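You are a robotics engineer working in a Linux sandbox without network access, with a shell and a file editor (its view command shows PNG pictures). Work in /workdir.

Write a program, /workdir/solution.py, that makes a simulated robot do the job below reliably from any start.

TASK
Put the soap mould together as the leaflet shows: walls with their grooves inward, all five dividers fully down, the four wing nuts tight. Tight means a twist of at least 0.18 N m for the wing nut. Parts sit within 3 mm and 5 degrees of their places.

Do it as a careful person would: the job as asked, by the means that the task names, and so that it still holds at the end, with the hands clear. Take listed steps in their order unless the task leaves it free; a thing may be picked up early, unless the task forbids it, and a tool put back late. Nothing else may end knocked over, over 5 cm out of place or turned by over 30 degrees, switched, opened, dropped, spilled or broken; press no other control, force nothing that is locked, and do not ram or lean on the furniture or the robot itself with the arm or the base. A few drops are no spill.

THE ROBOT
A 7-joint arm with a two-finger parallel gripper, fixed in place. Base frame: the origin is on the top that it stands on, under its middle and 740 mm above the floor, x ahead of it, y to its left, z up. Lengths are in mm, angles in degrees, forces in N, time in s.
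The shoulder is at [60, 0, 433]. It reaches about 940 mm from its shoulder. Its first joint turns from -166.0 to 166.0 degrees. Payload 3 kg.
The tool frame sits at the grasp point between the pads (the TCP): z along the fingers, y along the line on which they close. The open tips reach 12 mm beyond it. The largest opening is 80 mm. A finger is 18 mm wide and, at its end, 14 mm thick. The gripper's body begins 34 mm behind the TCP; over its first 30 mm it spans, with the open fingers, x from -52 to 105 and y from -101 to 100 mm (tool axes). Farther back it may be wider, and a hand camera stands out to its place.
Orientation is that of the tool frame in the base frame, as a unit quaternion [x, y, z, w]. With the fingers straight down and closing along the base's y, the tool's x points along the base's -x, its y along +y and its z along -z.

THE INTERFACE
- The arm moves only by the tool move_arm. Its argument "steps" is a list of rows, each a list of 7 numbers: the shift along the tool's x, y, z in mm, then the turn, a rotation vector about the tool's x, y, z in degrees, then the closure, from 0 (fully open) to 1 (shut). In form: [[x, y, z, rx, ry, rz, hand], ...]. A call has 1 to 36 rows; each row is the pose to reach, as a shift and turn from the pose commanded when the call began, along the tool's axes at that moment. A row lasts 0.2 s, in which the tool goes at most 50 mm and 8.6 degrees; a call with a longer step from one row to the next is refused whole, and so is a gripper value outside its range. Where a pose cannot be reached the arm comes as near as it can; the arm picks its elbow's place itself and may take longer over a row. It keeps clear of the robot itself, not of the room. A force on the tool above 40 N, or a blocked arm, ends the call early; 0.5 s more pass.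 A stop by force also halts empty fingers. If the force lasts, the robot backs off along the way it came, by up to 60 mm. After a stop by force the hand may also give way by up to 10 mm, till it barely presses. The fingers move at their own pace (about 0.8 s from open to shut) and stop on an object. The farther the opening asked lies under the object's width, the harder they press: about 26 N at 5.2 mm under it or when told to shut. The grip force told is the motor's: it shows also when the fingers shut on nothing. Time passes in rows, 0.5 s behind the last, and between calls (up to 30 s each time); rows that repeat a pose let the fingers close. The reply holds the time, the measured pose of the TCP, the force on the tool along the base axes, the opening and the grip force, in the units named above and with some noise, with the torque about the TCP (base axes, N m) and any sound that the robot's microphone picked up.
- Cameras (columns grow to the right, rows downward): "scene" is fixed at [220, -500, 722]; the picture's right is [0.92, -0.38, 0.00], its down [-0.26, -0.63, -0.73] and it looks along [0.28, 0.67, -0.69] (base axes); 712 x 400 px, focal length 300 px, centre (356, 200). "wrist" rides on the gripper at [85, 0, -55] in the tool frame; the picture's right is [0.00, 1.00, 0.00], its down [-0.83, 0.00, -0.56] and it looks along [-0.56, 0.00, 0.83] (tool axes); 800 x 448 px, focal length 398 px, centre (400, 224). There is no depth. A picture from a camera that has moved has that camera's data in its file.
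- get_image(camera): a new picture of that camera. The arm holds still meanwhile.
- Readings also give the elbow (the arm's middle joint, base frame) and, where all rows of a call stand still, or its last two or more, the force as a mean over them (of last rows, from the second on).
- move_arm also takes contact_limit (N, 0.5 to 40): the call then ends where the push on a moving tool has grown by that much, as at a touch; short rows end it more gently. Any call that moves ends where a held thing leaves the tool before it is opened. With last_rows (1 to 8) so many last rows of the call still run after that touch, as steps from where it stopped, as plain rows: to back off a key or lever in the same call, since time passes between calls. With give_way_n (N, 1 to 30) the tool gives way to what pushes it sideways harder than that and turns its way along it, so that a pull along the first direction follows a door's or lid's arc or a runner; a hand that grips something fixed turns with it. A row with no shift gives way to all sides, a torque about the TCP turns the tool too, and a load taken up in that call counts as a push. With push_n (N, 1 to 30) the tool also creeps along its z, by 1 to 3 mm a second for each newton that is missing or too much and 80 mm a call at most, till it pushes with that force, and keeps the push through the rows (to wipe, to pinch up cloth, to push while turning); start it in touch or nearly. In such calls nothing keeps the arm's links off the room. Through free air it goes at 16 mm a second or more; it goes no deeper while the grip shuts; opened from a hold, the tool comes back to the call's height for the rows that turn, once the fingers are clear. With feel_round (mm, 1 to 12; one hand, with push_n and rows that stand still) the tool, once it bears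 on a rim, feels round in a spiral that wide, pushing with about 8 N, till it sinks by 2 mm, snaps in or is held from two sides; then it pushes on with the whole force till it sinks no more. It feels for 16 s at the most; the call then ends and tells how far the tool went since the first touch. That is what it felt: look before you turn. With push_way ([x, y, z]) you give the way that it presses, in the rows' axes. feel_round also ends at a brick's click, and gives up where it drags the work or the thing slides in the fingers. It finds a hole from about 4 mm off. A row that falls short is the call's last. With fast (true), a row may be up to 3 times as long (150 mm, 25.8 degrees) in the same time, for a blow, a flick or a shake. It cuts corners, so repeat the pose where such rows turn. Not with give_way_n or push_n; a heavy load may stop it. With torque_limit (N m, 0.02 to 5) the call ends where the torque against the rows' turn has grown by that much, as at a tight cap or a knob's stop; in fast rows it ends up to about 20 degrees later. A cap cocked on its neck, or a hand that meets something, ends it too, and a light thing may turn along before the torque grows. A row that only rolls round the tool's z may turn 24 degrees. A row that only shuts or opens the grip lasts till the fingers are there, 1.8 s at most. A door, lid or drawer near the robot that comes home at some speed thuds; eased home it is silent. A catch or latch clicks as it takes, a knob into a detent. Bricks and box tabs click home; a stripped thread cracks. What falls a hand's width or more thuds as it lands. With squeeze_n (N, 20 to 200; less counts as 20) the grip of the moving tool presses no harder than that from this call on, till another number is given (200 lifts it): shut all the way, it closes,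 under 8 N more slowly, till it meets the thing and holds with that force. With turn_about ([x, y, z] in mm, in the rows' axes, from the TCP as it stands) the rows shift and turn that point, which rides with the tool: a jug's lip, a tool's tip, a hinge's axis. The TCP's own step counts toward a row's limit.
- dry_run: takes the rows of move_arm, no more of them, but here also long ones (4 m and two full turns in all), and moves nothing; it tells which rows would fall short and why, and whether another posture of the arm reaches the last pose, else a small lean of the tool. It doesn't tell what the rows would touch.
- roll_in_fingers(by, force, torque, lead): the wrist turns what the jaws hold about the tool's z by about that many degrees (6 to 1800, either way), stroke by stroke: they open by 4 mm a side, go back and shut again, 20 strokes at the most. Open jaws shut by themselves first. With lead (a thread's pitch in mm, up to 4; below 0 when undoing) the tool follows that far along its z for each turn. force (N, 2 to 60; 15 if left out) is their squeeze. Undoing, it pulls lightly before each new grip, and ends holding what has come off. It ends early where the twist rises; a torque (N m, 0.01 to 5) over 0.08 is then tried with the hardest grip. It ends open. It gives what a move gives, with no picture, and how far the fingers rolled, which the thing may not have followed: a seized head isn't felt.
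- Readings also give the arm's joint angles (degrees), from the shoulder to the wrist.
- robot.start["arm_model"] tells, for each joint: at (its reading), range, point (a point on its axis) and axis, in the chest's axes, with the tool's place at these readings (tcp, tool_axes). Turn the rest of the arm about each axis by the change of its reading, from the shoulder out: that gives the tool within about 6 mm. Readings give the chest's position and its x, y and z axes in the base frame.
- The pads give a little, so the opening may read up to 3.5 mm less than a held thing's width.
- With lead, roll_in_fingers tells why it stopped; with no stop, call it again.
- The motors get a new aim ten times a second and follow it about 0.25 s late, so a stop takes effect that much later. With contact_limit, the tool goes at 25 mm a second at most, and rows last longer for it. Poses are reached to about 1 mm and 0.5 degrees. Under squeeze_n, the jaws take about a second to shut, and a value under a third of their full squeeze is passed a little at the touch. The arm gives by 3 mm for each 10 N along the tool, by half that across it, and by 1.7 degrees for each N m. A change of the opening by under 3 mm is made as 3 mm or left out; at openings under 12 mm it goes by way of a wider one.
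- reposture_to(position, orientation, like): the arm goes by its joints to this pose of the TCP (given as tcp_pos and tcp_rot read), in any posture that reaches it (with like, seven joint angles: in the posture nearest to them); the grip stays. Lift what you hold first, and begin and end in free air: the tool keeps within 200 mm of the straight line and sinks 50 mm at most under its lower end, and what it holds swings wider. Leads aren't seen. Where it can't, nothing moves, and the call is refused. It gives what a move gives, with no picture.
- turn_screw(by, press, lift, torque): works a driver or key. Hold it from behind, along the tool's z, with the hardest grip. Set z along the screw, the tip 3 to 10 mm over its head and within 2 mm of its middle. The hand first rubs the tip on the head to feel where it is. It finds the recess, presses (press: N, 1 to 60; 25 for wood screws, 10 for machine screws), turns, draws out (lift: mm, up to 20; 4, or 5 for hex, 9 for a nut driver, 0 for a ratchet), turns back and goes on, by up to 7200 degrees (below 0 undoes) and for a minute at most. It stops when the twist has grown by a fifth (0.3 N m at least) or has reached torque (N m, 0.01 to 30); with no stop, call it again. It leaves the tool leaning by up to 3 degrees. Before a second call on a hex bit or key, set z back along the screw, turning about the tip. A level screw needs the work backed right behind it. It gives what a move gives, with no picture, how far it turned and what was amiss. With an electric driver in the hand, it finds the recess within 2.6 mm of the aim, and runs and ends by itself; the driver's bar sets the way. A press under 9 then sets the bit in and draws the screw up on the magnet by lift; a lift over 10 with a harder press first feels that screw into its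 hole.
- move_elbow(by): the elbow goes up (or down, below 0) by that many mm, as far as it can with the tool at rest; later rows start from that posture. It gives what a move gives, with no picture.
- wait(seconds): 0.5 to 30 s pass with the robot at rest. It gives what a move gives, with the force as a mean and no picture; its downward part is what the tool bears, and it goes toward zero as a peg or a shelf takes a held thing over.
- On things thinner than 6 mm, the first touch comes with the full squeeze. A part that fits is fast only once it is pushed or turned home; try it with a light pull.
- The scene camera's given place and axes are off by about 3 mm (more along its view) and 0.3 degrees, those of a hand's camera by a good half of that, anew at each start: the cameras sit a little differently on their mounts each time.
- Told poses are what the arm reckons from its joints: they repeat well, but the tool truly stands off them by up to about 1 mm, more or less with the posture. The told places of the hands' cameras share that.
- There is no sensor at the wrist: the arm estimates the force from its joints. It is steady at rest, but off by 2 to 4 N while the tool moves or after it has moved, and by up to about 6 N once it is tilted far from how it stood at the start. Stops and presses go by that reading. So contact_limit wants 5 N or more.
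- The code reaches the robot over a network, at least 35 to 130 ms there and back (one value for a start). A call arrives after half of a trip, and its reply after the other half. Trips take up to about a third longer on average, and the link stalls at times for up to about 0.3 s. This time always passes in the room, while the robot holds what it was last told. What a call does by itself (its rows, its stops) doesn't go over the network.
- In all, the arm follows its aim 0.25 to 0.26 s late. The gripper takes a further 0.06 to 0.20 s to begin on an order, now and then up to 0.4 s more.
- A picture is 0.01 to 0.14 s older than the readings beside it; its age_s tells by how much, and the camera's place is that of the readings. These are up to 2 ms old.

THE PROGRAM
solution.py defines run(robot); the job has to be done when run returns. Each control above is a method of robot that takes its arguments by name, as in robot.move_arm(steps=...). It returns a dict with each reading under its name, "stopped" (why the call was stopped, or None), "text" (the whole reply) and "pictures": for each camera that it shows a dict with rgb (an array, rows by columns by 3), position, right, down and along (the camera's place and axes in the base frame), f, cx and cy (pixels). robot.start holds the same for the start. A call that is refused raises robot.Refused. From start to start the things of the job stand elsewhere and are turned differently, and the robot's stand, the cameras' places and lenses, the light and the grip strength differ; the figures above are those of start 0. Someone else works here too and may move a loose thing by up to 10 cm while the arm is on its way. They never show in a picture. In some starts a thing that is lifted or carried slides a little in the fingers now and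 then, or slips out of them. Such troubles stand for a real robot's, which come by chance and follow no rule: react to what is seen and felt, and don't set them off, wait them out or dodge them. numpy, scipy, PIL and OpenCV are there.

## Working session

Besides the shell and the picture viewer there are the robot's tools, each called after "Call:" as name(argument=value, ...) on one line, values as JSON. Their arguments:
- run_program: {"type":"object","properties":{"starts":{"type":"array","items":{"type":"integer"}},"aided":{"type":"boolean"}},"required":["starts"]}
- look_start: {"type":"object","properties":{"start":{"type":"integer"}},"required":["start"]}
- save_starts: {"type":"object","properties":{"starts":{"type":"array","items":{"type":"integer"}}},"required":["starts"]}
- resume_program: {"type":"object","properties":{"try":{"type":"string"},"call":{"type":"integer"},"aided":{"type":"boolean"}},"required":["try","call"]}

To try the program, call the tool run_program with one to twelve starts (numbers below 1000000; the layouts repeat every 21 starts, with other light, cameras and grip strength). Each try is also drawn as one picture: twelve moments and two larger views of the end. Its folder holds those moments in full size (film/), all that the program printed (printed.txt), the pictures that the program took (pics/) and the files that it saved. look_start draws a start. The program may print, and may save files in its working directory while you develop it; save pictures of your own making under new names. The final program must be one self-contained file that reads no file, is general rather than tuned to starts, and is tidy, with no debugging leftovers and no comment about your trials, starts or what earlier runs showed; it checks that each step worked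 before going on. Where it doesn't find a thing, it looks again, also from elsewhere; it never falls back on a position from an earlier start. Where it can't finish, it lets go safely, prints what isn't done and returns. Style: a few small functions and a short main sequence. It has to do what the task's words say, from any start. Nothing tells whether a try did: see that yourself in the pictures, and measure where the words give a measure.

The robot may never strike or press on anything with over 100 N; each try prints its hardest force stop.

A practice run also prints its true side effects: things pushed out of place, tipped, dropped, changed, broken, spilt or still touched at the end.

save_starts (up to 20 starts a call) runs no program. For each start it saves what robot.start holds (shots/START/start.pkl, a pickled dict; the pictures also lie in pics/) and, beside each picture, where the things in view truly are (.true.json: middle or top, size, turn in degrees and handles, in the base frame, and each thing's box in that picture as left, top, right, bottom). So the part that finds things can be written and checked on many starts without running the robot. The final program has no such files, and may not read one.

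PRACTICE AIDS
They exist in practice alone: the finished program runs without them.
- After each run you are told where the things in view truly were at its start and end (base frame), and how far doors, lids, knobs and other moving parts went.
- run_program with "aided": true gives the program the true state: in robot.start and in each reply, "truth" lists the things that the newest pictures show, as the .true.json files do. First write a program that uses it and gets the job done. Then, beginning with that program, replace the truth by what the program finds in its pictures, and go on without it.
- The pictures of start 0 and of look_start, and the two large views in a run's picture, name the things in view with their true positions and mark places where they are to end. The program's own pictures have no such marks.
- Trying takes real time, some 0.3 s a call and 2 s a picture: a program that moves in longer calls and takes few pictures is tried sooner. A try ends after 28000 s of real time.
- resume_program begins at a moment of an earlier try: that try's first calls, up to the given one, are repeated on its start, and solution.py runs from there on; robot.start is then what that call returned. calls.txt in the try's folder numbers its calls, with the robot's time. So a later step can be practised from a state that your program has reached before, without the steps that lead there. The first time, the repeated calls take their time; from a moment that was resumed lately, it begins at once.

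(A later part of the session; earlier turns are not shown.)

View /workdir/pics/s_all.png

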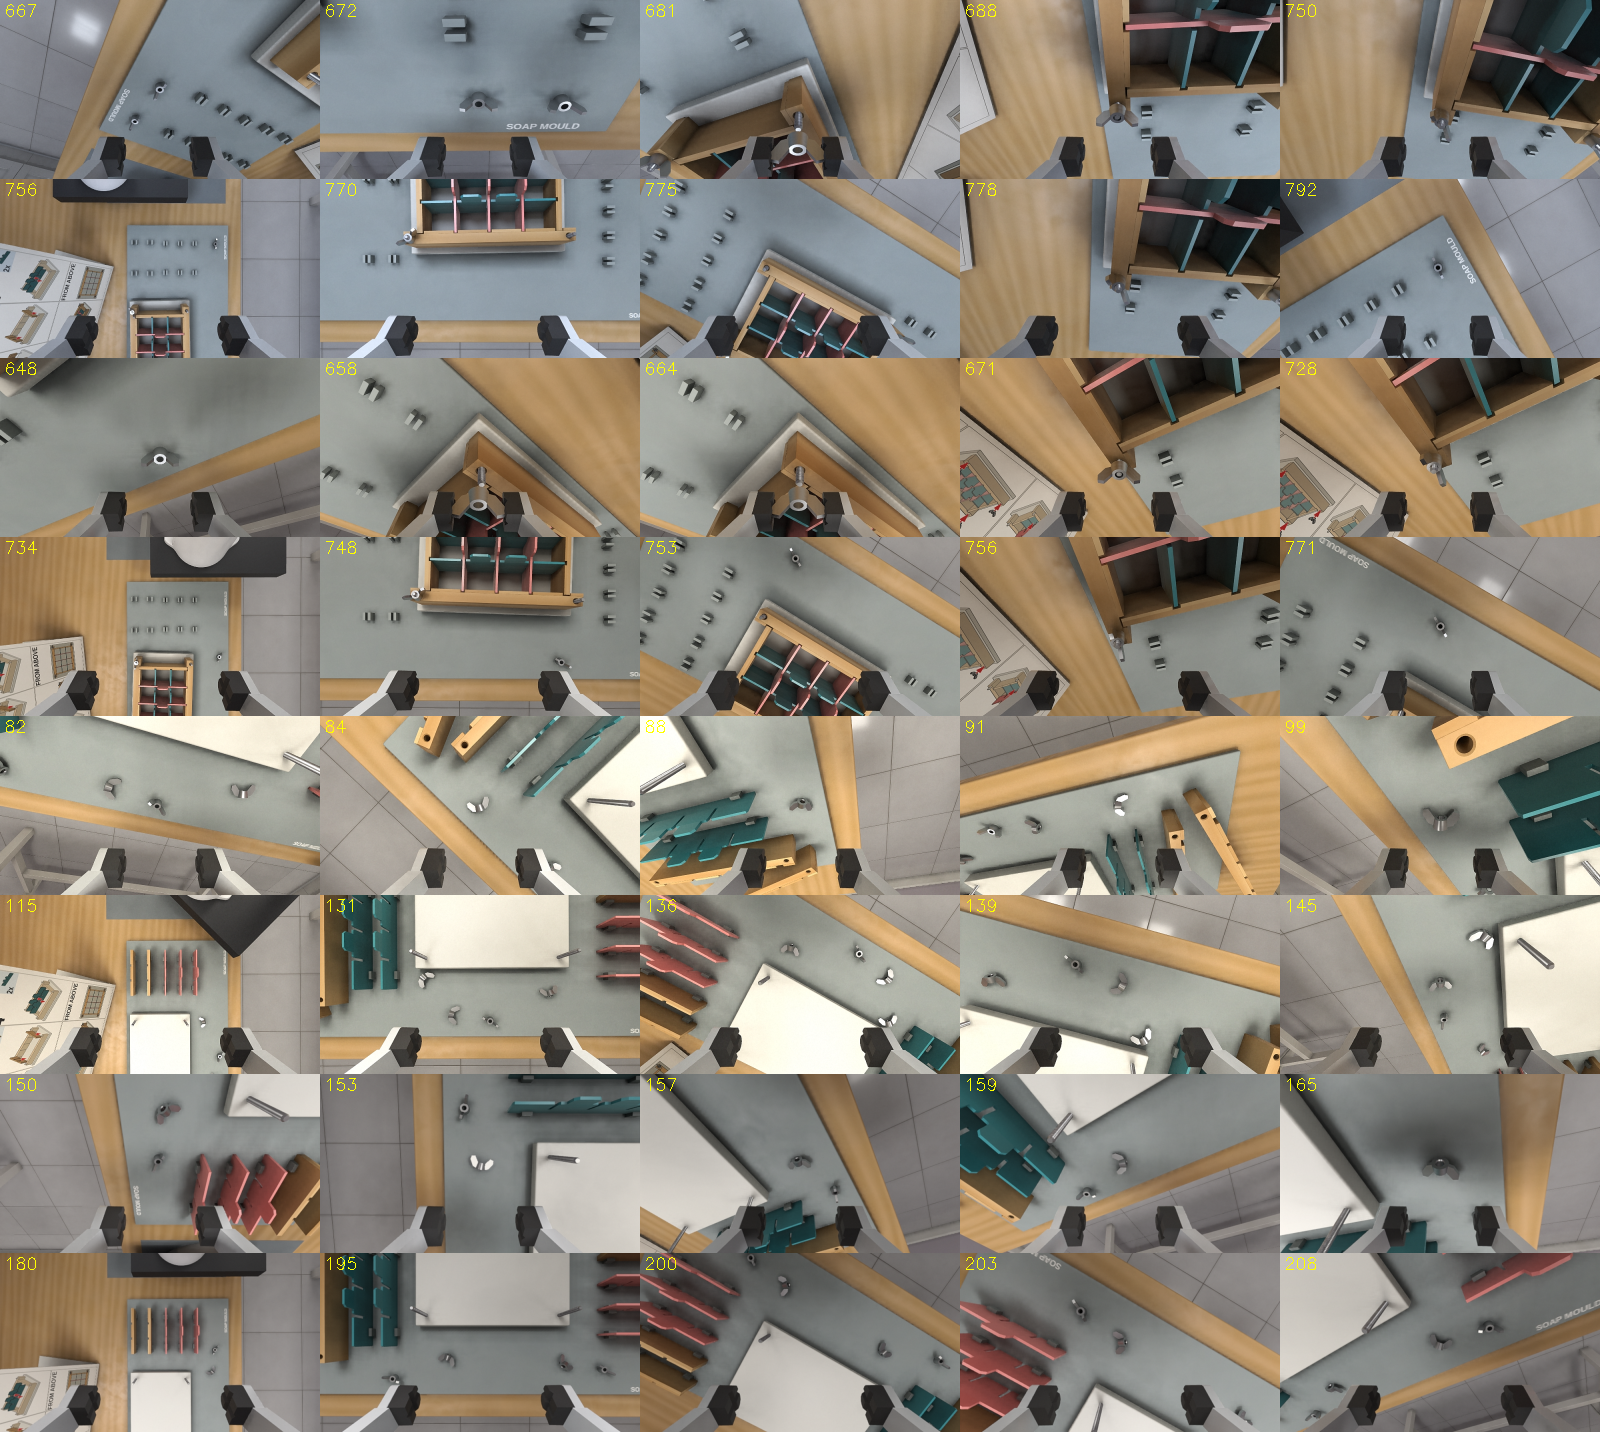

